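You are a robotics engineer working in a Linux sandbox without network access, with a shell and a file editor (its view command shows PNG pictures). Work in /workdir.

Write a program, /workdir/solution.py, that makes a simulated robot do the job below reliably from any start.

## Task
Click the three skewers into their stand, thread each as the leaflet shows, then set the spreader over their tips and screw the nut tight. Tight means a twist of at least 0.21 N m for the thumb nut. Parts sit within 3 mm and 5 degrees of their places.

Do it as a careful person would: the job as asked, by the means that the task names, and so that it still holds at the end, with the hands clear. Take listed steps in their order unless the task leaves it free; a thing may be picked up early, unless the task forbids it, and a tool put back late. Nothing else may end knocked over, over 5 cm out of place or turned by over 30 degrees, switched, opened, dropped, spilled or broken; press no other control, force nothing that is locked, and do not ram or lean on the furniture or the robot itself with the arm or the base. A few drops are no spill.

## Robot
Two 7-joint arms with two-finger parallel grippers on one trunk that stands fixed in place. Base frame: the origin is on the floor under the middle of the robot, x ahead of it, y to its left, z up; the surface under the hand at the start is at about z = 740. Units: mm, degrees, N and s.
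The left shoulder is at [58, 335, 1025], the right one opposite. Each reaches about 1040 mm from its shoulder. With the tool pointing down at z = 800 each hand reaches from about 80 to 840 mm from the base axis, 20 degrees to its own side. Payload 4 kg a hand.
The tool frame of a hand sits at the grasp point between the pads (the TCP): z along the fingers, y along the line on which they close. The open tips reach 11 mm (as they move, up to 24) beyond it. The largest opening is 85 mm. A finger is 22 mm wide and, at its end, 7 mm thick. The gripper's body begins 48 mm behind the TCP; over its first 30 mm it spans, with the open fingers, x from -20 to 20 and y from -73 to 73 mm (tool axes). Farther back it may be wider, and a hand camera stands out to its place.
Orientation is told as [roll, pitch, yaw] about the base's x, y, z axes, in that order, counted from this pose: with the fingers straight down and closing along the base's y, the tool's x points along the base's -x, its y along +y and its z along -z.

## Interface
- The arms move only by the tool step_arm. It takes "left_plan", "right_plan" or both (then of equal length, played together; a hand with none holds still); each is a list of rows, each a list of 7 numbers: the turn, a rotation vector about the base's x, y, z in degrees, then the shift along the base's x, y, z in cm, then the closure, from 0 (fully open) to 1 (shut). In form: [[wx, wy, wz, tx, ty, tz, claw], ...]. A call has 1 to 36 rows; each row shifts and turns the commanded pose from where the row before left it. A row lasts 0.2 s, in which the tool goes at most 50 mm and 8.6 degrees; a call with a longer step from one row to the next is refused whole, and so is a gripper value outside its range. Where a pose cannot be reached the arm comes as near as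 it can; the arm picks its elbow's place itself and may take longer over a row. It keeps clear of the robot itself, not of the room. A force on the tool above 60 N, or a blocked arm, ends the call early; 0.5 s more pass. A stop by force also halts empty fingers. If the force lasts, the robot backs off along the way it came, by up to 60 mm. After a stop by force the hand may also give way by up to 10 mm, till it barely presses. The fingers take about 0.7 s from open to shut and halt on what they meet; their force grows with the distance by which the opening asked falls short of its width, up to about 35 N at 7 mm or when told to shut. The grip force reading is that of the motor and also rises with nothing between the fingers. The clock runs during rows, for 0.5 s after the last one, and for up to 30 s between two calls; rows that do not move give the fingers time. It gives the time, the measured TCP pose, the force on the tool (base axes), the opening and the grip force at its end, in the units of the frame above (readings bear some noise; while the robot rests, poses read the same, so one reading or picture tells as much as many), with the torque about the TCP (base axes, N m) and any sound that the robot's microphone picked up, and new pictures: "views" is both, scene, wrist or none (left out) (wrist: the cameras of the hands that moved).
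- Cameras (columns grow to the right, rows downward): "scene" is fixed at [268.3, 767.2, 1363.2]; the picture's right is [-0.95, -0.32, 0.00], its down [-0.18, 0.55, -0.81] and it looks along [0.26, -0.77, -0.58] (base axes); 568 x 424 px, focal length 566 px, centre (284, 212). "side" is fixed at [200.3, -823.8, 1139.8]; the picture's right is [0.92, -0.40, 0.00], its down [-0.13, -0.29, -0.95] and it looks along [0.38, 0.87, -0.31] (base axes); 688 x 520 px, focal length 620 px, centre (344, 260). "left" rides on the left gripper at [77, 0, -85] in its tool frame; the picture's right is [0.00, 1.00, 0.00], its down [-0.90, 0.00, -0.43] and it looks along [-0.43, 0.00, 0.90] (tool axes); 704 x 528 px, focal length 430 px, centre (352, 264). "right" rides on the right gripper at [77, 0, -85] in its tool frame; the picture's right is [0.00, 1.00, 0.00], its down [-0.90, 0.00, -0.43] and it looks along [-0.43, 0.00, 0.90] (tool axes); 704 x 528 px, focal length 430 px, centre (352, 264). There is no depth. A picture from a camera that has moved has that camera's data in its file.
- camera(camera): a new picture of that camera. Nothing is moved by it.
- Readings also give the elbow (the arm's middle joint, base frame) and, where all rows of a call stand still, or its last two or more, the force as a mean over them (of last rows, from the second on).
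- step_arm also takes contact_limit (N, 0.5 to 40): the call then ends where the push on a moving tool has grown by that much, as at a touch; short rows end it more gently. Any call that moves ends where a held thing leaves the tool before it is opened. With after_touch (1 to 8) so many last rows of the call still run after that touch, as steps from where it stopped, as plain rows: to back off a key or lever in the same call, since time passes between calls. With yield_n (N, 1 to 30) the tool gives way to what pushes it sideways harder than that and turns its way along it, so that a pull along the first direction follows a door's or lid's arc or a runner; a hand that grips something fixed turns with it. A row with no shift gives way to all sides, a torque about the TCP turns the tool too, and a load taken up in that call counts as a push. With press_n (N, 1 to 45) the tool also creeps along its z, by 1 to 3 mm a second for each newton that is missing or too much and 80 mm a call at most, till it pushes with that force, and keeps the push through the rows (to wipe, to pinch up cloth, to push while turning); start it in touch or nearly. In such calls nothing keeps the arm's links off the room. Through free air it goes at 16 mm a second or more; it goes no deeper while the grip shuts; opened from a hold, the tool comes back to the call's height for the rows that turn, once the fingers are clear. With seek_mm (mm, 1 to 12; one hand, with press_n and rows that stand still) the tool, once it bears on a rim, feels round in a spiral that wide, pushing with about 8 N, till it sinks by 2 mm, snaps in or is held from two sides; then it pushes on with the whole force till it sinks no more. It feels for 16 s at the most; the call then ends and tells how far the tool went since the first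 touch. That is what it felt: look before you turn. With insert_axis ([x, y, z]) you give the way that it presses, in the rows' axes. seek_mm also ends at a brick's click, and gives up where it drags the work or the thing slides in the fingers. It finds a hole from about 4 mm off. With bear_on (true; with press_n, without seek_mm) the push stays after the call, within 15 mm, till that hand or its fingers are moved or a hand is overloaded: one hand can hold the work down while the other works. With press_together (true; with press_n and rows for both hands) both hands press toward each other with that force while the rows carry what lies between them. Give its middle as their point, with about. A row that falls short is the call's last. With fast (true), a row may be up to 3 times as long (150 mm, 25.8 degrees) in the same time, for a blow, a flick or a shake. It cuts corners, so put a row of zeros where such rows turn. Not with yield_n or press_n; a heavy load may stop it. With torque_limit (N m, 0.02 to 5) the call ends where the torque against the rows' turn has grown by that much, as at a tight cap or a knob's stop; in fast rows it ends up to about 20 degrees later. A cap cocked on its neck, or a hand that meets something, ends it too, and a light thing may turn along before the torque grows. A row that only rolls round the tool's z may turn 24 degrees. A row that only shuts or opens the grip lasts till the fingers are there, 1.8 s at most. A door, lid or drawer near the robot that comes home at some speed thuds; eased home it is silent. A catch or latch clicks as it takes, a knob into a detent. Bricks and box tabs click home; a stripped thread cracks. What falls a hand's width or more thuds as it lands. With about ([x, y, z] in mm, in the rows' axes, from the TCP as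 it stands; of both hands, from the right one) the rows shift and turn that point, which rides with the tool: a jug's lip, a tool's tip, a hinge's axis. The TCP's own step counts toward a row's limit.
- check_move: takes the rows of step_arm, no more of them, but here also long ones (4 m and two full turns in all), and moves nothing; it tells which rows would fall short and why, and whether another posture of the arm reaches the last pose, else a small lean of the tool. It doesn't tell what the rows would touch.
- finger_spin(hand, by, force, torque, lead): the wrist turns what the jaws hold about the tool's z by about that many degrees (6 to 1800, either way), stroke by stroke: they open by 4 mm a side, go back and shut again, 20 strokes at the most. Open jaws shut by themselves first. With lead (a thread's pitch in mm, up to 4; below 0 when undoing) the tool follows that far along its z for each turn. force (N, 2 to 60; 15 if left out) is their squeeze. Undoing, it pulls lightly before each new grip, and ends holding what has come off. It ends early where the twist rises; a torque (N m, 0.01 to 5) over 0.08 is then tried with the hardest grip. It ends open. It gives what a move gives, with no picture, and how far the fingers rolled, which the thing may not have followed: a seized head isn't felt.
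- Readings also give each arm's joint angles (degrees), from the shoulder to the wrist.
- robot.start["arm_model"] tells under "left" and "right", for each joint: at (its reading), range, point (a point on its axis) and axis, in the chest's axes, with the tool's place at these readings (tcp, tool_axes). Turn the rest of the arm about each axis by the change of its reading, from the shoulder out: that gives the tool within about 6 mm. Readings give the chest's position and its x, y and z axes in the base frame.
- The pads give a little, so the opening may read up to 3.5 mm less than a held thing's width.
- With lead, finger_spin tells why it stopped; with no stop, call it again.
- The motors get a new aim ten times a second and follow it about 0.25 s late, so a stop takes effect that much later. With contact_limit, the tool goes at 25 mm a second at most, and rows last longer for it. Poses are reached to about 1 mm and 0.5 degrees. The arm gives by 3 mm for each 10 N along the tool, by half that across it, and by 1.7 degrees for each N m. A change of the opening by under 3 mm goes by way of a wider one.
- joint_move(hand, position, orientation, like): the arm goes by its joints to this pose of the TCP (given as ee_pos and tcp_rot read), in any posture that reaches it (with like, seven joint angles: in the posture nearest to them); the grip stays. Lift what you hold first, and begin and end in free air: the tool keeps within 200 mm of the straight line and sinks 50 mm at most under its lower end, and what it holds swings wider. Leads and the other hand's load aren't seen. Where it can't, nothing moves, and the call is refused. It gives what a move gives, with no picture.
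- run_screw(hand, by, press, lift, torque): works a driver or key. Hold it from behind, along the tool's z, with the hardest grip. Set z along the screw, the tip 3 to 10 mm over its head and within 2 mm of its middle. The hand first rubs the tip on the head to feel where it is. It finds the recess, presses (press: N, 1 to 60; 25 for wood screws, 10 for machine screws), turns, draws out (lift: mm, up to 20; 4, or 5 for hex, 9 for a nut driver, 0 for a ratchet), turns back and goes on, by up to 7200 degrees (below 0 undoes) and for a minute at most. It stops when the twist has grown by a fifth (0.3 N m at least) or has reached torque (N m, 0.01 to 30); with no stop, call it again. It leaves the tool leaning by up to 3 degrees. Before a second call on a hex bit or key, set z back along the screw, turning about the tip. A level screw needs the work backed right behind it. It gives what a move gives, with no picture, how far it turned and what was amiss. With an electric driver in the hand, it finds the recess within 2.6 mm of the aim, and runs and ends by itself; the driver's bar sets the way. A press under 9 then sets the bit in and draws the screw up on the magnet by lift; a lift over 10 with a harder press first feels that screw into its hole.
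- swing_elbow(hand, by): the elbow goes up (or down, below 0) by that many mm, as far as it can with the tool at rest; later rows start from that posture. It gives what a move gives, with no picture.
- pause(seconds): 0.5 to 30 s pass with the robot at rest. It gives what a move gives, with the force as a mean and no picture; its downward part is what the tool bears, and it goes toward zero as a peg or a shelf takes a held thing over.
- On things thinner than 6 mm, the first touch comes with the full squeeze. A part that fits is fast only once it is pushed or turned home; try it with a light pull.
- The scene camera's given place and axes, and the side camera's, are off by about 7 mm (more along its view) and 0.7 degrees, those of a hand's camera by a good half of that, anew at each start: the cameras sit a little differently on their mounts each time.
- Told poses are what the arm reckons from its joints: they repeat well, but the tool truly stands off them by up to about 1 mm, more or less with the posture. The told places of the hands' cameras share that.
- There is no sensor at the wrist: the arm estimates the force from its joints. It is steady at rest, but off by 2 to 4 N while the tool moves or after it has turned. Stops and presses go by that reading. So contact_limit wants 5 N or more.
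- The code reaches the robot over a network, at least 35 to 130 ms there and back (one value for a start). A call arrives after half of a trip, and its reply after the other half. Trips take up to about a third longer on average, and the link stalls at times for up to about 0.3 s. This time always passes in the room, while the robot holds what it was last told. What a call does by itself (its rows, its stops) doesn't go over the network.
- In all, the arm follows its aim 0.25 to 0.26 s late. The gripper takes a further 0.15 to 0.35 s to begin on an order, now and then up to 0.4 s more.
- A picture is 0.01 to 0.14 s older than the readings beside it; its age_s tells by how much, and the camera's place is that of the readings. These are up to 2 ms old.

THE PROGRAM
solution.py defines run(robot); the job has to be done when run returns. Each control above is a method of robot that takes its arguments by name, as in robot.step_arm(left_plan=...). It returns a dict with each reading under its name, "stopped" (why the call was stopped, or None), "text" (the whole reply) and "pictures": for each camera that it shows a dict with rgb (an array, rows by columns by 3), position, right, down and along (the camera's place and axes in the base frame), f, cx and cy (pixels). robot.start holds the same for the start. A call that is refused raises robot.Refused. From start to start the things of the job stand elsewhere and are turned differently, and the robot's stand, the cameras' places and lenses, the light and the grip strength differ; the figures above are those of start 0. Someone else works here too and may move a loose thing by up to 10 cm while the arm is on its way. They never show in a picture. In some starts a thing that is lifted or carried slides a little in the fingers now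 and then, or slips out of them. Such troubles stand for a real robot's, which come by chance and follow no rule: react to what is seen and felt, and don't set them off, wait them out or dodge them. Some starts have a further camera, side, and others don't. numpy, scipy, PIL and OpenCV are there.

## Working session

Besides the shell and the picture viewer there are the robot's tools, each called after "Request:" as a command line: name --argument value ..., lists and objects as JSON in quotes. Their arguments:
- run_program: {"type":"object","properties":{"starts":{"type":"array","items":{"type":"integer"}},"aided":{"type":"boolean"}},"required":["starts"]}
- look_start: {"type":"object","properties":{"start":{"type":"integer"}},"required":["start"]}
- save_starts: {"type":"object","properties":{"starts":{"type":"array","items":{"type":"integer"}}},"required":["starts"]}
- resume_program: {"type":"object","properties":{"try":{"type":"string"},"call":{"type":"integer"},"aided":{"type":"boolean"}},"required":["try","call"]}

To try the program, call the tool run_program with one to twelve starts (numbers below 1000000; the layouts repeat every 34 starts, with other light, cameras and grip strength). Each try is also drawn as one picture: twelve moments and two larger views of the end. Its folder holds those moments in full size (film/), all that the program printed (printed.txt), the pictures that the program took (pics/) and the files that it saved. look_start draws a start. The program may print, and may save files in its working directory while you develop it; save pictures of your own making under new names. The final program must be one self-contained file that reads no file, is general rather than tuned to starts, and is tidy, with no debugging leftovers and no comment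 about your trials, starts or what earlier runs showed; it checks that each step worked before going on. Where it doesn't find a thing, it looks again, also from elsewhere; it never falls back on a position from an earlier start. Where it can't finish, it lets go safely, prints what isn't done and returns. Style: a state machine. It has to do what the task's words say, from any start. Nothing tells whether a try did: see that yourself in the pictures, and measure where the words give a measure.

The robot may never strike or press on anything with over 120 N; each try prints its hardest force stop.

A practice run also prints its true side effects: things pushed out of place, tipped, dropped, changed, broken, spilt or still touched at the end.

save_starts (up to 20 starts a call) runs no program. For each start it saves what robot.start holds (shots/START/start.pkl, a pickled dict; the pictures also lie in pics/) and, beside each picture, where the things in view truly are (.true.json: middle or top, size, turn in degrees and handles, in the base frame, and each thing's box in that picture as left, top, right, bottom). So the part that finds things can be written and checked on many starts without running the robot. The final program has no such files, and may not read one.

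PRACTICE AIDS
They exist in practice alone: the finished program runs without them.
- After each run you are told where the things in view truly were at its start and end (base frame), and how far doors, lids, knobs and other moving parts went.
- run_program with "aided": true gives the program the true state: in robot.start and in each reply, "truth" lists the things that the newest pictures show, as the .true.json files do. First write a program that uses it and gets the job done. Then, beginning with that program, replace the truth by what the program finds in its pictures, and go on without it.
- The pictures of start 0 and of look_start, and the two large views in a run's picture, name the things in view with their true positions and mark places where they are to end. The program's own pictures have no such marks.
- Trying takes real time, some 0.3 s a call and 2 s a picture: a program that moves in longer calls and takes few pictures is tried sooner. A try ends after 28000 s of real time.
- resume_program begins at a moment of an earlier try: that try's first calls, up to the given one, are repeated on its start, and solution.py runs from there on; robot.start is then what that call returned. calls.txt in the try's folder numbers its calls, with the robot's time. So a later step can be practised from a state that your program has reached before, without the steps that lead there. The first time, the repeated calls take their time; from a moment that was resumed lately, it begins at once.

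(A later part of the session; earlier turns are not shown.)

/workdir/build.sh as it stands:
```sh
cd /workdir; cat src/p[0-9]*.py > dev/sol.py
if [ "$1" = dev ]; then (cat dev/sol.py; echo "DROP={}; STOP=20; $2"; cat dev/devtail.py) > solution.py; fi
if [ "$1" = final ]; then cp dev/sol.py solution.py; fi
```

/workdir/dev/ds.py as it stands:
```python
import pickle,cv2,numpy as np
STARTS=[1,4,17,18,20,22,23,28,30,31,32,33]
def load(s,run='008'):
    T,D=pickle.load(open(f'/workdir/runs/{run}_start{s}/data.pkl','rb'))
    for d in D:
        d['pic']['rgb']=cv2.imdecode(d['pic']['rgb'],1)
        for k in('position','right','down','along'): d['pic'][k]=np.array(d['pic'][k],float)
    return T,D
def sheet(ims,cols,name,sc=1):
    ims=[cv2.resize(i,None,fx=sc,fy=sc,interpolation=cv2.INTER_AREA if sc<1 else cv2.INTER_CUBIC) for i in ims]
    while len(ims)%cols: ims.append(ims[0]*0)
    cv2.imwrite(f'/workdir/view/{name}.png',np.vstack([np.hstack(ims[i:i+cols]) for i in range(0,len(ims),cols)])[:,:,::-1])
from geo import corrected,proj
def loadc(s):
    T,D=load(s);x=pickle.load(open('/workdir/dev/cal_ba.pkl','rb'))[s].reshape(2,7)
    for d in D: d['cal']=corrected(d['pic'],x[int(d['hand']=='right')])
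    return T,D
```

```bash
cd /workdir && cat src/p6.py; cat dev/devtail.py
```

```text
# ---------------------------------------------------------------- the job

# Rounds of looking over the table: the cameras' places ahead, and to each hand's own side.
ROUNDS = (((340, 510, 680), 210), ((380, 560, 720), 50), ((330, 520, 710), 430))
MOST_SETBACKS = 30
STEEPEST_LOOK = 45    # a hand that leans more than this does not see the stand beneath it
TWIST = 0.3    # N m, asked of the nut
PITCH = 1.25


class Job:
    """The state machine. Each state is a method that returns the next one."""

    def __init__(self, robot):
        self.robot = robot
        self.arms = {side: Arm(robot, side) for side in SIDES}
        self.arm = self.arms["left"]
        self.scene = self.grasp = self.placing = self.overview = None
        self.rounds = self.setbacks = 0
        self.visits = collections.Counter()    # how often each state was entered for the present step
        self.tried = []    # the grasps made for the present step
        self.fastened = False    # whether its skewer has clicked, or its nut has stood the twist

    def run(self):
        state = self.survey
        while state:
            self.visits[state] += 1
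            try:
                state = state() if self.visits[state] <= 25 and self.setbacks <= MOST_SETBACKS else self.give_up()
            except (Setback, self.robot.Refused) as trouble:
                print(f"Setback: {trouble}.")
                self.setbacks += 1
                for arm in self.arms.values():
                    arm.aim = arm.tool
                state = self.recover

    # ---- helpers

    @property
    def step(self):
        return STEPS[len(self.scene.done)]

    @property
    def seat(self):
        return self.scene.stand @ self.step.seat

    @property
    def other_arm(self):
        return next(arm for arm in self.arms.values() if arm is not self.arm)

    def use(self, side):
        """Makes one arm the working one and gets the other out of its way."""
        self.arm = self.arms[side]
        self.other_arm.park()
        if abs(self.arm.joints[2]) > 70:
            self.arm.park()
        return self.arm

    def park(self):
        self.other_arm.park()
        self.arm.park()

    def look_round(self):
        """Each free hand's views of the table, from other places each time."""
        ahead, aside = ROUNDS[self.rounds % len(ROUNDS)]
        self.rounds += 1
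        self.park()
        views, R = collections.defaultdict(list), attitude(0, 25)
        for arm in (arm for arm in self.arms.values() if not arm.load):
            arm.asked_opening = OPEN
            for x in ahead:
                arm.travel(Frame(R, [x, aside * SIDES[arm.side] - 20, 1180] - R @ arm.camera.mount.p))
                views[arm.side].append(arm.look())
            arm.park()
        return views

    def look_from_side(self, point, bearing):
        """The other hand's view of a point over the stand."""
        rods = [*self.scene.stand([[0, 0, 0], *SOCKETS]), *(t.pose.p for t in self.scene.things() if t.kind is SKEWER)]
        vantage = plan_vantage(self.other_arm.side, point, bearing, [rod for rod in rods if apart(rod, point) > 20])
        if not vantage.tool:
            raise Setback("there is no side view of the stand")
        self.other_arm.asked_opening = OPEN
        self.other_arm.travel(vantage.tool)
        return self.other_arm.look()

    def plan_fitting(self, side, hold, relief, like=None, inertia=0.0):
        """Where the tool puts a part so held on the stand."""
        kind, seat = self.step.kind, self.seat
        if kind is NUT and (hold.lean > 2.5 or apart(hold.p, (0, 0)) > 2):
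            return Plan()
        leeway = TABLE + SKEWER_TIP - 20 - seat.p[2] if kind in LAYERS else 4
        return plan_placing(side, kind, hold, seat, leeway, relief, like, inertia)

    def plan_setting_down(self, side, hold, relief, spots):
        plans = (plan_placing(side, self.step.kind, hold, spot, 2, relief) for spot in spots)
        return min(plans, key=lambda plan: plan.cost, default=Plan())

    def plan_taking(self, things, inertia):
        """The best grasp of any of these parts, with an eye to fitting it afterwards."""
        scene, kind, known = self.scene, self.step.kind, {}
        relief = Relief(scene)
        spots = free_spots(scene, relief, kind)

        def way_there(side, tool):
            repeats = sum((apart(tool.p, old.p) < 25) * (1 + 2 * (abs(wrap(tool.yaw - old.yaw, 180)) < 20))
                          for old in self.tried)
            change = turn_between(tool, self.arm.tool) / 90 if side == self.arm.side else 1
            return repeats + inertia * change

        def way_on(side, hold):
            key = side, round(hold.p[2], 1), round(hold.R[2, 0], 2), round(hold.yaw) % (kind.period or 1)
            if key not in known:
                known[key] = self.plan_fitting(side, hold, relief).cost
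                if known[key] == np.inf and kind is not SKEWER:
                    known[key] = 6 + self.plan_setting_down(side, hold, relief, spots).cost
            return known[key]

        plans = (plan_grasp(thing, Relief(scene, but=thing), way_there, way_on) for thing in things)
        return min(plans, key=lambda plan: plan.cost, default=Plan())

    def wanted(self, near=None):
        """The loose parts that would do for the present step."""
        return [thing for thing in self.scene.things()
                if thing.kind is self.step.kind and (near is None or apart(thing.pose.p, near.pose.p) < 12)]

    def step_done(self, pose):
        self.scene.done.append(Step(self.step.kind, upright(self.step.seat.p, pose.yaw), self.step.socket))
        self.visits.clear()
        self.tried, self.rounds, self.placing, self.fastened = [], 0, None, False
        return self.choose if len(self.scene.done) < len(STEPS) else self.finish

    # ---- states

    def survey(self):
        """Calibrates the hand cameras and finds the stand and all loose parts."""
        if self.rounds > len(ROUNDS):
            return self.give_up
        by_side = self.look_round()
        if not all([calibrate(self.arms[side].camera, views) for side, views in by_side.items()]):
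            return self.survey
        views = sum(by_side.values(), [])
        stand = find_stand(views, [])
        if not stand:
            return self.survey
        self.scene = Scene(Terrain(views, stand.p), upright(at_height(stand.p, TABLE), stand.yaw))
        self.scene.review(views, within(stand.p, np.inf))
        return self.choose

    def search(self):
        """Looks over the whole table again."""
        if self.rounds >= 4 * len(ROUNDS):
            return self.give_up
        scene, views = self.scene, sum(self.look_round().values(), [])
        if not any(scene.track_stand(view) for view in sorted(views, key=lambda view: apart(view.eye, scene.stand.p))):
            return self.search
        scene.terrain.foreign &= Terrain(views, scene.stand.p).foreign
        scene.review(views, within(scene.stand.p, np.inf))
        if not self.arm.load:
            return self.choose
        return self.carry if self.visits[self.search] % 2 or self.arm.load is SKEWER else self.set_down

    def choose(self):
        self.grasp = self.plan_taking(self.wanted(), 0.2)
        return self.approach if self.grasp.tool else self.search

    def approach(self):
        """Looks at the chosen part from above and aside; it may have been moved meanwhile."""
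        arm, grasp = self.use(self.grasp.side), self.grasp
        asides = [arm.aloft(grasp.tool + way * grasp.tool.R[:, 1]) for way in (-60, 60)]
        arm.asked_opening = OPEN
        arm.travel(min(asides, key=lambda tool: strain(arm.side, tool)))
        self.overview = arm.look()
        self.scene.review([self.overview], within(grasp.thing.pose.p, 150))
        return self.close_in if self.wanted(near=grasp.thing) else self.choose

    def close_in(self):
        """Measures the part from just above it and settles the grasp."""
        arm, planned = self.arm, self.grasp
        thing = self.wanted(near=planned.thing)[0]
        arm.asked_opening = max(planned.opening, 60)
        arm.travel(planned.tool + UP * (thing.rise + 40))
        subject = thing if thing in self.scene.loose else self.scene.block
        gauge = measure_fallen if subject.kind is SKEWER else measure
        pose = gauge([self.overview, arm.look()], subject, self.scene.terrain)
        if not pose:
            self.tried.append(planned.tool)
            raise Setback(f"the {subject.kind.name} is not where it was seen")
        subject.pose = pose
        self.grasp = self.plan_taking(self.wanted(near=thing), 1.5)
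        if not self.grasp.tool:
            return self.choose
        as_planned = self.grasp.side == arm.side and turn_between(self.grasp.tool, planned.tool) < 35
        return self.take if as_planned or subject.kind is SKEWER or self.visits[self.close_in] > 3 else self.approach

    def take(self):
        arm, grasp, thing = self.use(self.grasp.side), self.grasp, self.grasp.thing
        self.tried.append(grasp.tool)
        above = grasp.tool + UP * (thing.rise + 22)
        arm.asked_opening = grasp.opening
        (arm.move if apart(above.p, arm.aim.p) < 30 and turn_between(above, arm.aim) < 35 else arm.travel)(above)
        if arm.lower(grasp.tool) > 4:
            raise Setback(f"the fingers met something above the {thing.kind.name}")
        arm.set_opening(0)
        self.scene.remove(thing)
        if not arm.grips(thing.kind):
            arm.set_opening(grasp.opening)
            raise Setback(f"the fingers missed the {thing.kind.name}")
        arm.load, arm.hold = thing.kind, grasp.hold
        arm.move(arm.aim + UP * 36, stride=12)
        return self.carry

    def carry(self):
        """Brings the held part high over its place, with the hand's camera facing the stand."""
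        arm = self.arm
        easy = Frame(attitude(-25 * SIDES[arm.side], 25), self.seat.p)
        like, inertia = (easy, 2) if arm.load is SKEWER else (arm.tool, 0.1)
        self.placing = self.plan_fitting(arm.side, arm.hold, Relief(self.scene), like, inertia)
        if not self.placing.tool:
            return self.set_down
        arm.travel(arm.aloft(self.placing.tool if self.placing.tool.lean < STEEPEST_LOOK else easy))
        return self.align

    def align(self):
        """Measures the held part and the stand in one picture, and brings the one over the other."""
        arm, kind, view = self.arm, self.step.kind, self.arm.look()
        if kind is not SKEWER:
            pose = measure_held(view, arm.held)
            if not pose:
                return self.set_down
            arm.hold = pose.inverse() @ arm.tool
        view.hide(arm.held.vertices)
        if not self.scene.track_stand(view):
            raise Setback("the stand is not in sight")
        before = self.placing.tool
        self.placing = self.plan_fitting(arm.side, arm.hold, Relief(self.scene), before, 5)
        if not self.placing.tool:
            return self.set_down
        arm.travel(arm.aloft(self.placing.tool))
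        if apart(self.placing.tool.p, before.p) > 8 and self.placing.tool.lean < STEEPEST_LOOK:
            return self.align
        return {SKEWER: self.click_in, SPREADER: self.set_spreader, NUT: self.start_nut}.get(kind, self.thread)

    def click_in(self):
        """Sets the skewer plumb over its socket, as the other hand sees it, and pushes it home."""
        arm = self.arm
        if arm.lower(self.placing.tool + UP * 90) > 5:
            raise Setback("the skewer met something above its socket")
        view = self.look_from_side(at_height(self.seat.p, TABLE + 110), azimuth(arm.tool.R[:, 1]))
        pose = measure_skewer(view, self.scene, arm.held.pose, arm.tool)
        if pose:
            arm.hold = pose.inverse() @ arm.tool
        home = upright(self.seat.p, arm.held.pose.yaw) @ arm.hold
        arm.move(home + UP * 70)
        arm.lower(home + UP * -12)
        if not arm.heard("snap"):
            arm.feel_in()
        if not arm.heard("snap"):
            raise Setback("the skewer did not click in")
        self.fastened = True
        arm.let_go()
        return self.check

    def thread(self):
        arm = self.arm
        arm.lower(self.placing.tool)
        if arm.held.pose.p[2] > TABLE + SKEWER_TIP - 14:
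            raise Setback(f"the {arm.load.name} did not go onto its skewer")
        arm.let_go()
        return self.check

    def set_spreader(self):
        arm = self.arm
        if arm.lower(self.placing.tool + UP * -4) > 6.5:
            arm.feel_in()
        if arm.held.pose.p[2] > self.seat.p[2] + 3:
            raise Setback("the spreader did not go over the tips")
        arm.let_go()
        return self.check

    def start_nut(self):
        arm = self.arm
        arm.travel(arm.aloft(self.placing.tool))
        arm.lower(self.placing.tool + UP * 4)
        if arm.load and abs(arm.held.pose.p[2] - NUT.height / 2 - TABLE - STUD_TOP) > 6:
            raise Setback("the nut did not come to rest on the stud")
        arm.load = None
        return self.tighten

    def tighten(self):
        """Screws the nut on until it stands the asked twist without turning."""
        arm = self.arm
        arm.note(self.robot.finger_spin(hand=arm.side, by=1080, lead=PITCH, torque=TWIST))
        arm.aim, arm.asked_opening = arm.tool, arm.opening
        self.fastened = "torque" in str(arm.reply["stopped"]) and abs(float(arm.reply["fingers rolled"])) < 15
        if not self.fastened and self.visits[self.tighten] % 8 == 0:
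            raise Setback("the nut does not get tight")
        return self.check if self.fastened else self.tighten

    def check(self):
        """Draws the hand off and looks whether the part sits in its place."""
        arm, kind = self.arm, self.step.kind
        arm.move(arm.raised(arm.aim + UP * 30))
        arm.asked_opening = OPEN
        if kind in (SPREADER, NUT):
            return self.inspect
        pose = find_seated((self.other_arm if kind is SKEWER else arm).look(), self.scene, self.step)
        return self.step_done(pose) if pose else self.inspect

    def inspect(self):
        """Looks at the part's place from the side. A part that slipped may have landed there, too."""
        kind = self.step.kind
        self.arm.park()
        sightings = (find_seated(self.look_from_side(self.seat.p, bearing), self.scene, self.step) for bearing in (60, 120))
        pose = next(filter(None, sightings), None)
        if not pose:
            self.placing, self.fastened = None, False
            return self.search
        if self.fastened or kind not in (SKEWER, NUT):
            return self.step_done(pose)
        self.other_arm.park()
        if kind is NUT:
            self.arm.asked_opening = NUT.width + 20
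            return self.start_nut
        self.grasp = self.plan_taking([Thing(SKEWER, self.scene.stand @ pose)], 0)
        return self.take if self.grasp.tool else self.give_up

    def set_down(self):
        """Puts the held part upright on a free spot, or else back where it was, to take it afresh."""
        arm, scene = self.use(self.arm.side), self.scene
        relief = Relief(scene)
        spots = free_spots(scene, relief, arm.load) if arm.load is not SKEWER else []
        tool = self.plan_setting_down(arm.side, arm.hold, relief, spots).tool or self.grasp.tool
        arm.travel(tool + UP * 60)
        arm.lower(tool)
        thing, self.placing = arm.held, None
        arm.let_go()
        arm.move(arm.raised(arm.aim))
        scene.loose.append(thing)
        return self.choose

    def recover(self):
        """Backs off upward after a setback and looks afresh."""
        arm = self.arm
        if not arm.load and arm.opening > arm.asked_opening + 2:
            arm.set_opening(min(arm.opening + RELEASE, OPEN))
        arm.move(arm.raised(arm.aim), stride=20)
        if not self.scene:
            return self.survey
        return self.inspect if self.placing and self.placing.tool and not arm.load else self.search

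    def give_up(self):
        """Puts down what is held, clears the hands away and tells what is left to do."""
        for action in (self.set_down, self.park) if self.arm.load else (self.park,):
            with contextlib.suppress(Setback, self.robot.Refused):
                action()
        left = collections.Counter(step.kind.name for step in STEPS[len(self.scene.done) if self.scene else 0:])
        print("Not done:", ", ".join(f"{name} ({count})" for name, count in left.items()))

    def finish(self):
        with contextlib.suppress(Setback, self.robot.Refused):
            self.park()
        print("The skewers are threaded, the spreader is on and the nut is tight.")


def run(robot):
    Job(robot).run()


# ======== development logging
import pickle, time, traceback
np.set_printoptions(precision=1, suppress=True, linewidth=200)
def _dev():
    global run, fit, best_fit
    LOG = open('log.txt', 'w'); REC = []; SNAP = {}
    def log(*a): print(*a, file=LOG, flush=True)
    def fr(f): return f'{f.p} yaw {f.yaw:.1f} lean {f.lean:.1f}' + f' to {azimuth(f.axis):.0f}' * int(f.lean > 5) if f else None
    class Proxy:
        def __init__(s, r): s.r = r; s.start = r.start; s.Refused = r.Refused; s.keep('start', {}, r.start)
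        def keep(s, name, k, rep):
            c = dict(rep); c['pictures'] = {n: {a: b for a, b in p.items() if a != 'rgb'} for n, p in (rep.get('pictures') or {}).items()}
            REC.append((name, k, c))
        def __getattr__(s, name):
            def call(**k):
                try: rep = getattr(s.r, name)(**k)
                except s.r.Refused as e: log('   REFUSED', e); raise
                s.keep(name, k, rep)
                h = k.get('hand') or ('left' if 'left_plan' in k else 'right'); rows = k.get(h + '_plan', [])
                ex = {a: str(b)[:60] for a, b in rep.items() if b and not a.startswith(('left_', 'right_', 'chest', 'stopped in')) and 'joints allow' not in a and a not in ('time', 'text', 'pictures', 'truth')}
                if h + '_ee_pos' in rep:
                    log(f'   #{len(REC)-1} {rep["time"]} {h[0]} n{len(rows)}', *[f'{a}={b}' for a, b in k.items() if 'plan' not in a and a != 'hand'], rep[h + '_ee_pos'], 'F', rep[h + '_contact_force'], 'op', rep[h + '_opening'], 'j', np.int32(rep[h + '_joint angles']), ex or '')
                return rep
            return call
    depth = [0]; last = []
    def spy(f):
        def g(*a, **k):
            depth[0] += 1
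            try: r = f(*a, **k)
            finally: depth[0] -= 1
            if not depth[0]: last.append(r); del last[:-6]
            return r
        return g
    fit, best_fit = spy(fit), spy(best_fit)
    def tell(owner, name, before):
        f = owner[name] if isinstance(owner, dict) else getattr(owner, name)
        def g(*a, **k):
            last.clear(); b = before(*a); r = f(*a, **k)
            log(f'  {name}: from {b} ->', fr(r) if isinstance(r, Frame) else r, '| fits', *[f'({fr(x.pose)} s{x.support:.2f})' for x in last]); return r
        owner.__setitem__(name, g) if isinstance(owner, dict) else setattr(owner, name, g)
    G = globals()
    def truth(p):
        T = next((r['truth'] for _, _, r in REC[::-1] if r.get('truth')), [])
        return ' TRUE ' + ' '.join(f"{t['name'][:14]}{t['centre']}y{t.get('yaw')}t{t.get('tilt')}" for t in T if np.linalg.norm(np.array(t['centre']) - p) < 22) if T else ''
    tell(G, 'measure', lambda v, t, ter: f'{t.kind.name} {fr(t.pose)} s{t.support:.2f}' + truth(t.pose.p))
    tell(G, 'measure_held', lambda v, t: f'{t.kind.name} {fr(t.pose)}' + truth(t.pose.p))
    tell(G, 'measure_skewer', lambda v, s, p, *a: fr(p) + truth(p.p))
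    tell(G, 'measure_fallen', lambda v, t, ter: f'{fr(t.pose)} s{t.support:.2f}')
    tell(G, 'trace_rod', lambda v, p: '')
    tell(G, 'find_seated', lambda v, s, st: fr(s.stand @ st.seat) + truth(s.stand(st.seat.p)))
    tell(Scene, 'track_stand', lambda s, v: fr(s.stand) + truth(s.stand.p + UP * 77))
    def state(name):
        f = getattr(Job, name)
        def g(self):
            sc = self.scene; n = len(sc.done) if sc else 0
            log(f'== {name} [{n} {STEPS[n].kind.name if n < 20 else ""}] cpu {time.process_time():.0f}')
            if name in ('approach', 'take'):
                p = self.grasp; log(f'  grasp {p.side} cost {p.cost:.2f} {fr(p.tool)} open {p.opening} thing {fr(p.thing.pose)} hold z {p.hold.p[2]:.1f}')
            if name in ('align', 'thread', 'click_in', 'set_spreader', 'start_nut'): log(f'  placing cost {self.placing.cost:.2f} {fr(self.placing.tool)}')
            if sc:
                T = lambda x: x and (x.R, x.p)
                SNAP[len(REC) - 1, name] = dict(n=n, stand=T(sc.stand), side=self.arm.side, load=self.arm.load and self.arm.load.name, hold=T(self.arm.hold),
                    loose=[(t.kind.name, T(t.pose), t.support) for t in sc.loose], block=sc.block and T(sc.block.pose), holes=list(sc.full_holes),
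                    cams={s: (T(a.camera.mount), a.camera.gain) for s, a in self.arms.items()})
            try: r = f(self)
            except Setback as e: log('!! SETBACK', e); raise
            if name in ('survey', 'search') and self.scene:
                log('  stand', fr(self.scene.stand), *[f'{t.kind.name}{np.int32(t.pose.p)}{t.support:.2f}' for t in self.scene.things()])
            return r
        g.__name__ = name; setattr(Job, name, g)
    carry0, done0 = Job.carry, Job.step_done
    def carry(self):
        arm = self.arm; rng = np.random.default_rng(int(1000 * abs(arm.camera.mount.p.sum())) + len(REC)); name = arm.load.name
        left = DROP.get(name, 0)
        if left > 0:
            DROP[name] = left - 1
            if rng.random() < left:
                goal = arm.aloft(Frame(arm.aim.R, arm.aim.p + rng.uniform(.15, 1) * (self.seat.p - arm.aim.p)))
                steps = arm.steps_to([arm.raised(arm.aim), goal], 38); log('  INJECTED DROP', goal.p)
                rows = [[*map(float, s), 1.0 if i < len(steps) - 2 else .3] for i, s in enumerate(steps)][:28] + [[0] * 6 + [.3]] * 3 + [[0] * 6 + [1.]] * 4
                arm.note(self.robot.step_arm(**{arm.side + '_plan': rows})); arm.aim = arm.tool; arm.rest(4)
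        return carry0(self)
    def step_done(self, pose):
        r = done0(self, pose)
        return self.finish if len(self.scene.done) >= STOP else r
    Job.carry, Job.step_done = carry, step_done
    names = list(vars(Job)); [state(n) for n in names[names.index('survey'):] if not n.startswith('_')]
    inner = run
    def run(robot):
        try: inner(Proxy(robot))
        except Exception: log(traceback.format_exc()); print(traceback.format_exc()[-600:])
        finally: pickle.dump((REC, SNAP), open('rec.pkl', 'wb'))
_dev()
```

```bash
cd /workdir && sh build.sh dev "DROP={'skewer':2}; STOP=3; MOST_SETBACKS=7" && python -c "import ast;ast.parse(open('solution.py').read())"
```

```text
(no output)
```

Request:
run_program --starts '[207,209,210,211,212,214,215,216]' --aided true

```text
start 207: the program ran to its end; ended at 970 s after 291 calls; force stops 0; side effects: none; picture: runs/010_start207/film.png
truly, at the start (base frame, mm): skewer stand middle [631.0, 100.0, 817.0], turned -90.0 degrees; sausage round middle [618.0, 243.0, 756.0], turned -67.0 degrees; sausage round middle [397.0, 168.0, 750.0], turned -164.0 degrees; sausage round middle [605.0, 298.0, 756.0], turned -2.0 degrees; green pepper square middle [478.0, 306.0, 745.0], turned 167.0 degrees; green pepper square middle [677.0, 296.0, 751.0], turned -90.0 degrees; green pepper square middle [470.0, 177.0, 745.0], turned 113.0 degrees; curled shrimp middle [400.0, -75.0, 747.0], turned 141.0 degrees; curled shrimp middle [555.0, -19.0, 753.0], turned 86.0 degrees; curled shrimp middle [430.0, 23.0, 747.0], turned -167.0 degrees; red onion square middle [679.0, -188.0, 746.0], turned 29.0 degrees; red onion square middle [765.0, -199.0, 746.0], turned 160.0 degrees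; red onion square middle [553.0, -101.0, 752.0], turned -26.0 degrees; cherry tomato middle [747.0, -68.0, 758.0], turned 2.0 degrees; cherry tomato middle [471.0, -60.0, 752.0], turned 153.0 degrees; cherry tomato middle [819.0, -211.0, 752.0], turned 127.0 degrees
truly, at the end (base frame, mm): skewer stand middle [631.0, 100.0, 817.0], turned -90.0 degrees; sausage round middle [618.0, 243.0, 756.0], turned -67.0 degrees; sausage round middle [397.0, 168.0, 750.0], turned -164.0 degrees; sausage round middle [605.0, 298.0, 756.0], turned -2.0 degrees; green pepper square middle [478.0, 306.0, 745.0], turned 167.0 degrees; green pepper square middle [677.0, 296.0, 751.0], turned -90.0 degrees; green pepper square middle [470.0, 177.0, 745.0], turned 113.0 degrees; curled shrimp middle [400.0, -75.0, 747.0], turned 141.0 degrees; curled shrimp middle [555.0, -19.0, 753.0], turned 86.0 degrees; curled shrimp middle [430.0, 23.0, 747.0], turned -167.0 degrees; red onion square middle [679.0, -188.0, 746.0], turned 29.0 degrees; red onion square middle [765.0, -199.0, 746.0], turned 160.0 degrees; red onion square middle [553.0, -101.0, 752.0], turned -26.0 degrees; cherry tomato middle [747.0, -68.0, 758.0], turned 2.0 degrees; cherry tomato middle [471.0, -60.0, 752.0], turned 153.0 degrees; cherry tomato middle [819.0, -211.0, 752.0], turned 127.0 degrees
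Setback: the skewer left the fingers.
Setback: the skewer left the fingers.
Not done: skewer (1), sausage (3), pepper (3), shrimp (3), onion (3), tomato (3), spreader (1), nut (1)

start 209: the program ran to its end; ended at 741 s after 236 calls; force stops 0; side effects: none; picture: runs/010_start209/film.png
truly, at the start (base frame, mm): skewer stand middle [641.0, 50.0, 817.0], turned -95.0 degrees; sausage round middle [441.0, 11.0, 750.0], turned -171.0 degrees; sausage round middle [441.0, 234.0, 750.0], turned -126.0 degrees; sausage round middle [576.0, 174.0, 756.0], turned -90.0 degrees; green pepper square middle [598.0, -144.0, 751.0], turned -16.0 degrees; green pepper square middle [677.0, 246.0, 751.0], turned -90.0 degrees; green pepper square middle [633.0, 189.0, 751.0], turned -176.0 degrees; curled shrimp middle [528.0, -108.0, 752.0], turned -132.0 degrees; curled shrimp middle [793.0, -257.0, 747.0], turned 163.0 degrees; curled shrimp middle [513.0, -43.0, 747.0], turned -98.0 degrees; red onion square middle [684.0, -127.0, 752.0], turned 51.0 degrees; red onion square middle [437.0, 79.0, 746.0], turned 154.0 degrees; red onion square middle [518.0, -214.0, 746.0], turned -157.0 degrees; cherry tomato middle [718.0, -257.0, 752.0], turned -172.0 degrees; cherry tomato middle [629.0, -241.0, 752.0], turned -131.0 degrees; cherry tomato middle [807.0, -170.0, 758.0], turned 164.0 degrees
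truly, at the end (base frame, mm): skewer stand middle [641.0, 50.0, 817.0], turned -95.0 degrees; sausage round middle [441.0, 11.0, 750.0], turned -171.0 degrees; sausage round middle [441.0, 234.0, 750.0], turned -126.0 degrees; sausage round middle [576.0, 174.0, 756.0], turned -90.0 degrees; green pepper square middle [598.0, -144.0, 751.0], turned -16.0 degrees; green pepper square middle [677.0, 246.0, 751.0], turned -90.0 degrees; green pepper square middle [633.0, 189.0, 751.0], turned -176.0 degrees; curled shrimp middle [528.0, -108.0, 752.0], turned -132.0 degrees; curled shrimp middle [793.0, -257.0, 747.0], turned 163.0 degrees; curled shrimp middle [513.0, -43.0, 747.0], turned -98.0 degrees; red onion square middle [684.0, -127.0, 752.0], turned 51.0 degrees; red onion square middle [437.0, 79.0, 746.0], turned 154.0 degrees; red onion square middle [518.0, -214.0, 746.0], turned -157.0 degrees; cherry tomato middle [718.0, -257.0, 752.0], turned -172.0 degrees; cherry tomato middle [629.0, -241.0, 752.0], turned -131.0 degrees; cherry tomato middle [807.0, -170.0, 758.0], turned 164.0 degrees
Setback: the skewer left the fingers.
Setback: the skewer left the fingers.
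Setback: the skewer is not where it was seen.
Setback: the skewer is not where it was seen.
Setback: the fingers missed the skewer.
Setback: the skewer is not where it was seen.
Setback: the fingers missed the skewer.
Setback: the skewer is not where it was seen.
Not done: skewer (2), sausage (3), pepper (3), shrimp (3), onion (3), tomato (3), spreader (1), nut (1)

start 210: the program ran to its end; ended at 958 s after 283 calls; force stops 0; side effects: none; picture: runs/010_start210/film.png
truly, at the start (base frame, mm): skewer stand middle [631.0, 50.0, 817.0], turned -90.0 degrees; sausage round middle [488.0, 241.0, 750.0], turned -145.0 degrees; sausage round middle [574.0, 171.0, 756.0], turned 59.0 degrees; sausage round middle [643.0, 251.0, 756.0], turned 46.0 degrees; green pepper square middle [568.0, 259.0, 751.0], turned -44.0 degrees; green pepper square middle [456.0, 35.0, 745.0], turned 131.0 degrees; green pepper square middle [437.0, 104.0, 745.0], turned -175.0 degrees; curled shrimp middle [545.0, -159.0, 753.0], turned -61.0 degrees; curled shrimp middle [665.0, -81.0, 753.0], turned -5.0 degrees; curled shrimp middle [454.0, -186.0, 747.0], turned 38.0 degrees; red onion square middle [785.0, -144.0, 752.0], turned -86.0 degrees; red onion square middle [527.0, -226.0, 746.0], turned -176.0 degrees; red onion square middle [398.0, 27.0, 746.0], turned 72.0 degrees; cherry tomato middle [567.0, -79.0, 758.0], turned 57.0 degrees; cherry tomato middle [730.0, -214.0, 752.0], turned -47.0 degrees; cherry tomato middle [870.0, -212.0, 752.0], turned -53.0 degrees
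truly, at the end (base frame, mm): skewer stand middle [591.0, 60.0, 817.0], turned -90.0 degrees; sausage round middle [488.0, 241.0, 750.0], turned -145.0 degrees; sausage round middle [574.0, 171.0, 756.0], turned 59.0 degrees; sausage round middle [643.0, 251.0, 756.0], turned 46.0 degrees; green pepper square middle [568.0, 259.0, 751.0], turned -44.0 degrees; green pepper square middle [456.0, 35.0, 745.0], turned 131.0 degrees; green pepper square middle [437.0, 104.0, 745.0], turned -175.0 degrees; curled shrimp middle [545.0, -159.0, 753.0], turned -61.0 degrees; curled shrimp middle [665.0, -81.0, 753.0], turned -5.0 degrees; curled shrimp middle [454.0, -186.0, 747.0], turned 38.0 degrees; red onion square middle [785.0, -144.0, 752.0], turned -86.0 degrees; red onion square middle [527.0, -226.0, 746.0], turned -176.0 degrees; red onion square middle [398.0, 27.0, 746.0], turned 72.0 degrees; cherry tomato middle [567.0, -79.0, 758.0], turned 57.0 degrees; cherry tomato middle [730.0, -214.0, 752.0], turned -47.0 degrees; cherry tomato middle [870.0, -212.0, 752.0], turned -53.0 degrees
Setback: the skewer left the fingers.
Setback: the skewer left the fingers.
Setback: the skewer is not where it was seen.
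Setback: the skewer is not where it was seen.
Not done: skewer (2), sausage (3), pepper (3), shrimp (3), onion (3), tomato (3), spreader (1), nut (1)

start 211: the program ran to its end; ended at 977 s after 284 calls; force stops 0; side effects: none; picture: runs/010_start211/film.png
truly, at the start (base frame, mm): skewer stand middle [581.0, 50.0, 817.0], turned -90.0 degrees; sausage round middle [479.0, -80.0, 756.0], turned 41.0 degrees; sausage round middle [431.0, 83.0, 750.0], turned 50.0 degrees; sausage round middle [398.0, 280.0, 750.0], turned -140.0 degrees; green pepper square middle [499.0, 188.0, 751.0], turned 113.0 degrees; green pepper square middle [627.0, 246.0, 751.0], turned -90.0 degrees; green pepper square middle [627.0, 184.0, 751.0], turned -81.0 degrees; curled shrimp middle [383.0, -83.0, 747.0], turned 69.0 degrees; curled shrimp middle [695.0, -237.0, 747.0], turned -38.0 degrees; curled shrimp middle [747.0, -99.0, 753.0], turned 63.0 degrees; red onion square middle [617.0, -99.0, 752.0], turned 8.0 degrees; red onion square middle [428.0, 200.0, 746.0], turned -127.0 degrees; red onion square middle [578.0, -212.0, 746.0], turned -130.0 degrees; cherry tomato middle [761.0, -215.0, 752.0], turned -161.0 degrees; cherry tomato middle [485.0, -153.0, 758.0], turned -159.0 degrees; cherry tomato middle [575.0, 163.0, 758.0], turned -88.0 degrees
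truly, at the end (base frame, mm): skewer stand middle [581.0, 50.0, 817.0], turned -90.0 degrees; sausage round middle [479.0, -80.0, 756.0], turned 41.0 degrees; sausage round middle [431.0, 83.0, 750.0], turned 50.0 degrees; sausage round middle [398.0, 280.0, 750.0], turned -140.0 degrees; green pepper square middle [499.0, 188.0, 751.0], turned 113.0 degrees; green pepper square middle [627.0, 246.0, 751.0], turned -90.0 degrees; green pepper square middle [627.0, 184.0, 751.0], turned -81.0 degrees; curled shrimp middle [383.0, -83.0, 747.0], turned 69.0 degrees; curled shrimp middle [695.0, -237.0, 747.0], turned -38.0 degrees; curled shrimp middle [747.0, -99.0, 753.0], turned 63.0 degrees; red onion square middle [617.0, -99.0, 752.0], turned 8.0 degrees; red onion square middle [428.0, 200.0, 746.0], turned -127.0 degrees; red onion square middle [578.0, -212.0, 746.0], turned -130.0 degrees; cherry tomato middle [761.0, -215.0, 752.0], turned -161.0 degrees; cherry tomato middle [485.0, -153.0, 758.0], turned -159.0 degrees; cherry tomato middle [575.0, 163.0, 758.0], turned -88.0 degrees
Setback: the skewer left the fingers.
Setback: the skewer left the fingers.
Setback: the fingers missed the skewer.
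Not done: skewer (2), sausage (3), pepper (3), shrimp (3), onion (3), tomato (3), spreader (1), nut (1)

start 212: the program ran to its end; ended at 991 s after 301 calls; force stops 0; side effects: none; picture: runs/010_start212/film.png
truly, at the start (base frame, mm): skewer stand middle [573.0, 51.0, 817.0], turned -93.0 degrees; sausage round middle [413.0, -11.0, 750.0], turned -100.0 degrees; sausage round middle [394.0, 145.0, 750.0], turned 136.0 degrees; sausage round middle [516.0, 257.0, 756.0], turned 74.0 degrees; green pepper square middle [373.0, 81.0, 745.0], turned -160.0 degrees; green pepper square middle [612.0, 258.0, 751.0], turned -87.0 degrees; green pepper square middle [615.0, 196.0, 751.0], turned -78.0 degrees; curled shrimp middle [386.0, -108.0, 747.0], turned -45.0 degrees; curled shrimp middle [542.0, -223.0, 747.0], turned -74.0 degrees; curled shrimp middle [412.0, -213.0, 747.0], turned 146.0 degrees; red onion square middle [729.0, -273.0, 746.0], turned 145.0 degrees; red onion square middle [696.0, -104.0, 752.0], turned -88.0 degrees; red onion square middle [652.0, -266.0, 746.0], turned -166.0 degrees; cherry tomato middle [619.0, -193.0, 752.0], turned 116.0 degrees; cherry tomato middle [689.0, -212.0, 752.0], turned -120.0 degrees; cherry tomato middle [564.0, -117.0, 758.0], turned 42.0 degrees
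truly, at the end (base frame, mm): skewer stand middle [573.0, 51.0, 817.0], turned -93.0 degrees; sausage round middle [413.0, -11.0, 750.0], turned -100.0 degrees; sausage round middle [394.0, 145.0, 750.0], turned 136.0 degrees; sausage round middle [516.0, 257.0, 756.0], turned 74.0 degrees; green pepper square middle [373.0, 81.0, 745.0], turned -160.0 degrees; green pepper square middle [612.0, 258.0, 751.0], turned -87.0 degrees; green pepper square middle [615.0, 196.0, 751.0], turned -78.0 degrees; curled shrimp middle [386.0, -108.0, 747.0], turned -45.0 degrees; curled shrimp middle [542.0, -223.0, 747.0], turned -74.0 degrees; curled shrimp middle [412.0, -213.0, 747.0], turned 146.0 degrees; red onion square middle [729.0, -273.0, 746.0], turned 145.0 degrees; red onion square middle [696.0, -104.0, 752.0], turned -88.0 degrees; red onion square middle [652.0, -266.0, 746.0], turned -166.0 degrees; cherry tomato middle [619.0, -193.0, 752.0], turned 116.0 degrees; cherry tomato middle [689.0, -212.0, 752.0], turned -120.0 degrees; cherry tomato middle [564.0, -117.0, 758.0], turned 42.0 degrees
Setback: the skewer left the fingers.
Setback: the skewer left the fingers.
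Setback: the skewer is not where it was seen.
Setback: the skewer is not where it was seen.
Setback: the skewer is not where it was seen.
Setback: the skewer is not where it was seen.
Setback: the skewer is not where it was seen.
Not done: skewer (2), sausage (3), pepper (3), shrimp (3), onion (3), tomato (3), spreader (1), nut (1)

start 214: the program ran to its end; ended at 1006 s after 295 calls; force stops 0; side effects: none; picture: runs/010_start214/film.png
truly, at the start (base frame, mm): skewer stand middle [581.0, 50.0, 817.0], turned -90.0 degrees; sausage round middle [404.0, 310.0, 750.0], turned -98.0 degrees; sausage round middle [501.0, 256.0, 756.0], turned 66.0 degrees; sausage round middle [359.0, 166.0, 750.0], turned 40.0 degrees; green pepper square middle [624.0, 247.0, 751.0], turned -91.0 degrees; green pepper square middle [563.0, 264.0, 751.0], turned -10.0 degrees; green pepper square middle [634.0, 186.0, 751.0], turned -80.0 degrees; curled shrimp middle [457.0, -200.0, 747.0], turned -143.0 degrees; curled shrimp middle [423.0, 8.0, 747.0], turned -18.0 degrees; curled shrimp middle [676.0, -165.0, 752.0], turned 20.0 degrees; red onion square middle [546.0, -223.0, 746.0], turned -106.0 degrees; red onion square middle [389.0, -119.0, 746.0], turned -159.0 degrees; red onion square middle [450.0, 90.0, 746.0], turned 31.0 degrees; cherry tomato middle [682.0, -282.0, 752.0], turned 61.0 degrees; cherry tomato middle [791.0, -272.0, 752.0], turned -91.0 degrees; cherry tomato middle [643.0, -69.0, 758.0], turned -12.0 degrees
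truly, at the end (base frame, mm): skewer stand middle [582.0, 52.0, 817.0], turned -89.0 degrees; sausage round middle [404.0, 310.0, 750.0], turned -98.0 degrees; sausage round middle [501.0, 256.0, 756.0], turned 66.0 degrees; sausage round middle [359.0, 166.0, 750.0], turned 40.0 degrees; green pepper square middle [624.0, 247.0, 751.0], turned -91.0 degrees; green pepper square middle [563.0, 264.0, 751.0], turned -10.0 degrees; green pepper square middle [634.0, 186.0, 751.0], turned -80.0 degrees; curled shrimp middle [457.0, -200.0, 747.0], turned -143.0 degrees; curled shrimp middle [423.0, 8.0, 747.0], turned -18.0 degrees; curled shrimp middle [676.0, -165.0, 752.0], turned 20.0 degrees; red onion square middle [546.0, -223.0, 746.0], turned -106.0 degrees; red onion square middle [389.0, -119.0, 746.0], turned -159.0 degrees; red onion square middle [450.0, 90.0, 746.0], turned 31.0 degrees; cherry tomato middle [682.0, -282.0, 752.0], turned 61.0 degrees; cherry tomato middle [791.0, -272.0, 752.0], turned -91.0 degrees; cherry tomato middle [643.0, -69.0, 758.0], turned -12.0 degrees
Setback: the skewer left the fingers.
Setback: the skewer left the fingers.
Setback: the skewer is not where it was seen.
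Not done: skewer (2), sausage (3), pepper (3), shrimp (3), onion (3), tomato (3), spreader (1), nut (1)

start 215: the program ran to its end; ended at 932 s after 275 calls; force stops 0; side effects: none; picture: runs/010_start215/film.png
truly, at the start (base frame, mm): skewer stand middle [581.0, 0.0, 817.0], turned -90.0 degrees; sausage round middle [458.0, -73.0, 750.0], turned -41.0 degrees; sausage round middle [370.0, 143.0, 750.0], turned -26.0 degrees; sausage round middle [565.0, 185.0, 756.0], turned -104.0 degrees; green pepper square middle [386.0, 13.0, 745.0], turned 104.0 degrees; green pepper square middle [406.0, 254.0, 745.0], turned -96.0 degrees; green pepper square middle [714.0, -121.0, 751.0], turned -61.0 degrees; curled shrimp middle [401.0, -146.0, 747.0], turned -172.0 degrees; curled shrimp middle [724.0, -296.0, 747.0], turned -60.0 degrees; curled shrimp middle [530.0, -132.0, 753.0], turned 44.0 degrees; red onion square middle [484.0, -266.0, 746.0], turned -62.0 degrees; red onion square middle [553.0, -267.0, 746.0], turned 7.0 degrees; red onion square middle [638.0, -182.0, 752.0], turned 26.0 degrees; cherry tomato middle [398.0, -70.0, 752.0], turned 49.0 degrees; cherry tomato middle [654.0, -297.0, 752.0], turned -7.0 degrees; cherry tomato middle [546.0, -321.0, 752.0], turned -130.0 degrees
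truly, at the end (base frame, mm): skewer stand middle [581.0, 0.0, 817.0], turned -90.0 degrees; sausage round middle [458.0, -73.0, 750.0], turned -41.0 degrees; sausage round middle [370.0, 143.0, 750.0], turned -26.0 degrees; sausage round middle [565.0, 185.0, 756.0], turned -104.0 degrees; green pepper square middle [386.0, 13.0, 745.0], turned 104.0 degrees; green pepper square middle [406.0, 254.0, 745.0], turned -96.0 degrees; green pepper square middle [714.0, -121.0, 751.0], turned -61.0 degrees; curled shrimp middle [401.0, -146.0, 747.0], turned -172.0 degrees; curled shrimp middle [724.0, -296.0, 747.0], turned -60.0 degrees; curled shrimp middle [530.0, -132.0, 753.0], turned 44.0 degrees; red onion square middle [484.0, -266.0, 746.0], turned -62.0 degrees; red onion square middle [553.0, -267.0, 746.0], turned 7.0 degrees; red onion square middle [638.0, -182.0, 752.0], turned 26.0 degrees; cherry tomato middle [398.0, -70.0, 752.0], turned 49.0 degrees; cherry tomato middle [654.0, -297.0, 752.0], turned -7.0 degrees; cherry tomato middle [546.0, -321.0, 752.0], turned -130.0 degrees
Setback: the skewer left the fingers.
Setback: the skewer left the fingers.
Not done: skewer (2), sausage (3), pepper (3), shrimp (3), onion (3), tomato (3), spreader (1), nut (1)

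start 216: the program ran to its end; ended at 898 s after 276 calls; force stops 0; side effects: none; picture: runs/010_start216/film.png
truly, at the start (base frame, mm): skewer stand middle [584.0, -1.0, 817.0], turned -91.0 degrees; sausage round middle [575.0, 208.0, 756.0], turned -124.0 degrees; sausage round middle [503.0, 134.0, 756.0], turned -90.0 degrees; sausage round middle [383.0, 252.0, 750.0], turned 3.0 degrees; green pepper square middle [407.0, 162.0, 745.0], turned 114.0 degrees; green pepper square middle [439.0, 103.0, 745.0], turned -114.0 degrees; green pepper square middle [627.0, 134.0, 751.0], turned -81.0 degrees; curled shrimp middle [589.0, -260.0, 747.0], turned -56.0 degrees; curled shrimp middle [640.0, -129.0, 753.0], turned 64.0 degrees; curled shrimp middle [562.0, -135.0, 753.0], turned 119.0 degrees; red onion square middle [435.0, -13.0, 746.0], turned -156.0 degrees; red onion square middle [340.0, -124.0, 746.0], turned 60.0 degrees; red onion square middle [414.0, -179.0, 746.0], turned 113.0 degrees; cherry tomato middle [416.0, -253.0, 752.0], turned -18.0 degrees; cherry tomato middle [752.0, -286.0, 752.0], turned -137.0 degrees; cherry tomato middle [736.0, -149.0, 758.0], turned -69.0 degrees
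truly, at the end (base frame, mm): skewer stand middle [584.0, -1.0, 817.0], turned -91.0 degrees; sausage round middle [575.0, 208.0, 756.0], turned -124.0 degrees; sausage round middle [503.0, 134.0, 756.0], turned -90.0 degrees; sausage round middle [383.0, 252.0, 750.0], turned 3.0 degrees; green pepper square middle [407.0, 162.0, 745.0], turned 114.0 degrees; green pepper square middle [439.0, 103.0, 745.0], turned -114.0 degrees; green pepper square middle [627.0, 134.0, 751.0], turned -81.0 degrees; curled shrimp middle [589.0, -260.0, 747.0], turned -56.0 degrees; curled shrimp middle [640.0, -129.0, 753.0], turned 64.0 degrees; curled shrimp middle [562.0, -135.0, 753.0], turned 119.0 degrees; red onion square middle [435.0, -13.0, 746.0], turned -156.0 degrees; red onion square middle [340.0, -124.0, 746.0], turned 60.0 degrees; red onion square middle [414.0, -179.0, 746.0], turned 113.0 degrees; cherry tomato middle [416.0, -253.0, 752.0], turned -18.0 degrees; cherry tomato middle [752.0, -286.0, 752.0], turned -137.0 degrees; cherry tomato middle [736.0, -149.0, 758.0], turned -69.0 degrees
Setback: the skewer left the fingers.
Setback: the skewer left the fingers.
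Not done: skewer (2), sausage (3), pepper (3), shrimp (3), onion (3), tomato (3), spreader (1), nut (1)
```

```bash
cd /workdir; cat dev/rr.py; cat dev/tv.py; cat dev/t27.py; ls runs/010_start207/pics | head -5; ls runs/010_start207/pics | wc -l; df -h . | tail -1
```

```text
from tv import *
import glob,os,collections,sys
K={k.name:k for k in LAYERS+(NUT,SPREADER,BLOCK,SKEWER)}
class Run:
    def __init__(s,name):
        s.dir=glob.glob(f'/workdir/runs/*_start{name}')[-1] if isinstance(name,int) else name
        s.name=s.dir.split('start')[-1];s.REC,s.SNAP=pickle.load(open(s.dir+'/rec.pkl','rb'))
        s.files=dict(zip(s.looks(),sorted([f for f in glob.glob(s.dir+'/pics/*.png') if '/000_' not in f],key=lambda f:int(f.split('/')[-1].split('_')[0]))))
        s.cams={h:Camera(Frame(*m),g) for h,(m,g) in next(iter(s.SNAP.values()))['cams'].items()} if s.SNAP else None
    def hand(s,i): k=s.REC[i][1];return k.get('hand') or ('left' if 'left_plan' in k else 'right')
    def view(s,i):
        r=s.REC[i][2];h=s.hand(i);p=dict(r['pictures'][h]);p['rgb']=cv2.imread(s.files[i])[:,:,::-1].copy()
        v=View(p,s.cams[h],toolof(r,h),r[h+'_opening']);v.i=i;v.truth=r.get('truth');v.tag=f'{s.name}#{i}';return v
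    def looks(s,i=0,j=None): return [k for k in range(i+1,j or len(s.REC)) if s.REC[k][2]['pictures']]
    def at(s,state,kind=None):
        return [(i,sn) for (i,n),sn in s.SNAP.items() if n==state and (kind is None or sn['n']<20 and STEPS[sn['n']].kind is kind)]
    def snap(s,i): return [sn for (k,n),sn in s.SNAP.items() if k<i][-1]
    def terrain(s):
        return Terrain([s.view(i) for i in s.looks()[:6]],Frame(*next(iter(s.SNAP.values()))['stand']).p)
    def scene(s,sn,terrain=None):
        sc=Scene(terrain,Frame(*sn['stand']));sc.done=STEPS[:sn['n']];sc.loose=[Thing(K[k],Frame(*p),u) for k,p,u in sn['loose']]
        sc.block=sn['block'] and Thing(BLOCK,Frame(*sn['block']));sc.full_holes={h if np.ndim(h)==0 else int(h[0]/42+1) for h in sn['holes']};return sc
def runs(pat='0*'):
    for d in sorted(glob.glob(f'/workdir/runs/{pat}_start*/rec.pkl')): yield Run(d[:-8])
def label(im,t): cv2.putText(im,t,(3,13),0,.45,(0,0,0),3);cv2.putText(im,t,(3,13),0,.45,(255,255,0),1);return im
from sol import *
import sol,pickle,time
from ds import load,sheet,STARTS
np.set_printoptions(precision=2,suppress=True,linewidth=170)
def told(p):
    u,_,v=np.linalg.svd(np.stack([p['right'],p['down'],p['along']],1));return Frame(u@v,p['position'])
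def toolof(r,h): return Frame(Rotation.from_euler('xyz',r[h+'_tcp_rot'],degrees=True).as_matrix()@np.diag([-1.,1,-1]),r[h+'_ee_pos'])
def views(s,cal=True):
    T,D=load(s);cams={}
    for d in D:
        h=d['hand']
        if h not in cams: cams[h]=Camera(toolof(d['read'],h).inverse()@told(d['pic']))
    f=f'/workdir/dev/cache/cam{s}.pkl'
    import os
    if cal is True and os.path.exists(f): cams=pickle.load(open(f,'rb'));cal=False
    for d in D:
        h=d['hand'];d['view']=View(d['pic'],cams[h],toolof(d['read'],h),d['read'][h+'_opening'])
    if cal:
        for h in cams: assert calibrate(cams[h],[d['view'] for d in D if d['hand']==h and d['tag']=='survey'])
        for d in D: d['view'].develop()
        pickle.dump(cams,open(f,'wb'))
    return T,D,cams
def draw(v,outline,pose,k=1,im=None,col=(0,255,255)):
    if im is None: im=cv2.resize(v.rgb,None,fx=k,fy=k,interpolation=cv2.INTER_CUBIC)
    for P,_,cue in outline(pose.inverse()(v.eye)):
        for u in v.project(pose(P)):
            cv2.circle(im,tuple(np.int32(np.clip(((u+.5)*k-.5)*16,-1e6,1e6))),12,col,-1,cv2.LINE_AA,4)
    return im
def cropat(im,u,n):
    return cv2.getRectSubPix(im,(n,n),(float(round(u[0]))+.5*(n%2==0),float(round(u[1]))+.5*(n%2==0)))
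def tune(model,q,items,free=[3,3,3,.01,.01,5],reach=1.,n=5,least=.3):
    q=np.array(q,float)
    for it in range(n):
        H=np.eye(len(q))*3;g=np.zeros(len(q));E=[]
        for p,V in items:
            m=model(q);f=fit(V,m,p,free,(4,2,1.5,1,.6));E.append(np.r_[f.pose.p-p.p,wrap(f.pose.yaw-p.yaw),f.support])
            if f.support<least: continue
            J=[];Y=[];ms=[model(q+.02*np.eye(len(q))[i]) for i in range(len(q))]
            for v in V:
                e=f.pose.inverse()(v.eye);ps=[x(e) for x in ms]
                for j,(P,t,c) in enumerate(m(e)):
                    nn,o,st,sz=trace(v,f.pose(P),t@f.pose.R.T,c,reach);w=st.clip(0,1)/(1+(o/.6/reach)**2)*v.shows(f.pose(P))
                    J.append(np.column_stack([np.array([((x[j][0]-P)*(nn@f.pose.R)).sum(1)/.02 for x in ps]).T,nn,np.radians(np.cross(f.pose(P)-f.pose.p,nn))])*w[:,None]);Y.append(o*w)
            J=np.vstack(J);Y=np.concatenate(Y);A,B=J[:,:-6],J[:,-6:];Pj=B@np.linalg.inv(B.T@B+np.diag(1/np.square(free)))
            A=A-Pj@(B.T@A);H+=A.T@A;g+=A.T@Y
        q+=np.linalg.solve(H,g)
    print(len(items),q,'\n   ',np.mean(E,0),np.std(E,0),np.min(E,0)[-1]);return q
from dset import *
r=Run(171);ter=r.terrain()
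V=[r.view(i) for i in (51,58,r.at('check')[1][0]+2,49,56,102)]
sc=r.scene(r.snap(90),ter)
t0=time.time();T=sc.stray_skewers(V[0],~ter.foreign);print([(t.pose.p,t.support) for t in T],time.time()-t0)
for v in V: x=trace_rod(v,T[0].pose);print(x and (x[0].ravel(),x[1]))
for vs in ([V[0],V[2]],[V[1],V[2]],[V[1],V[0]]):
    p=measure_fallen(vs,T[0],ter);print(p and (p.p,p.axis))
000_left.json
000_left.png
000_right.json
000_right.png
000_scene.json
216
/dev/vda        252G  3.4G   78G   5% /
```

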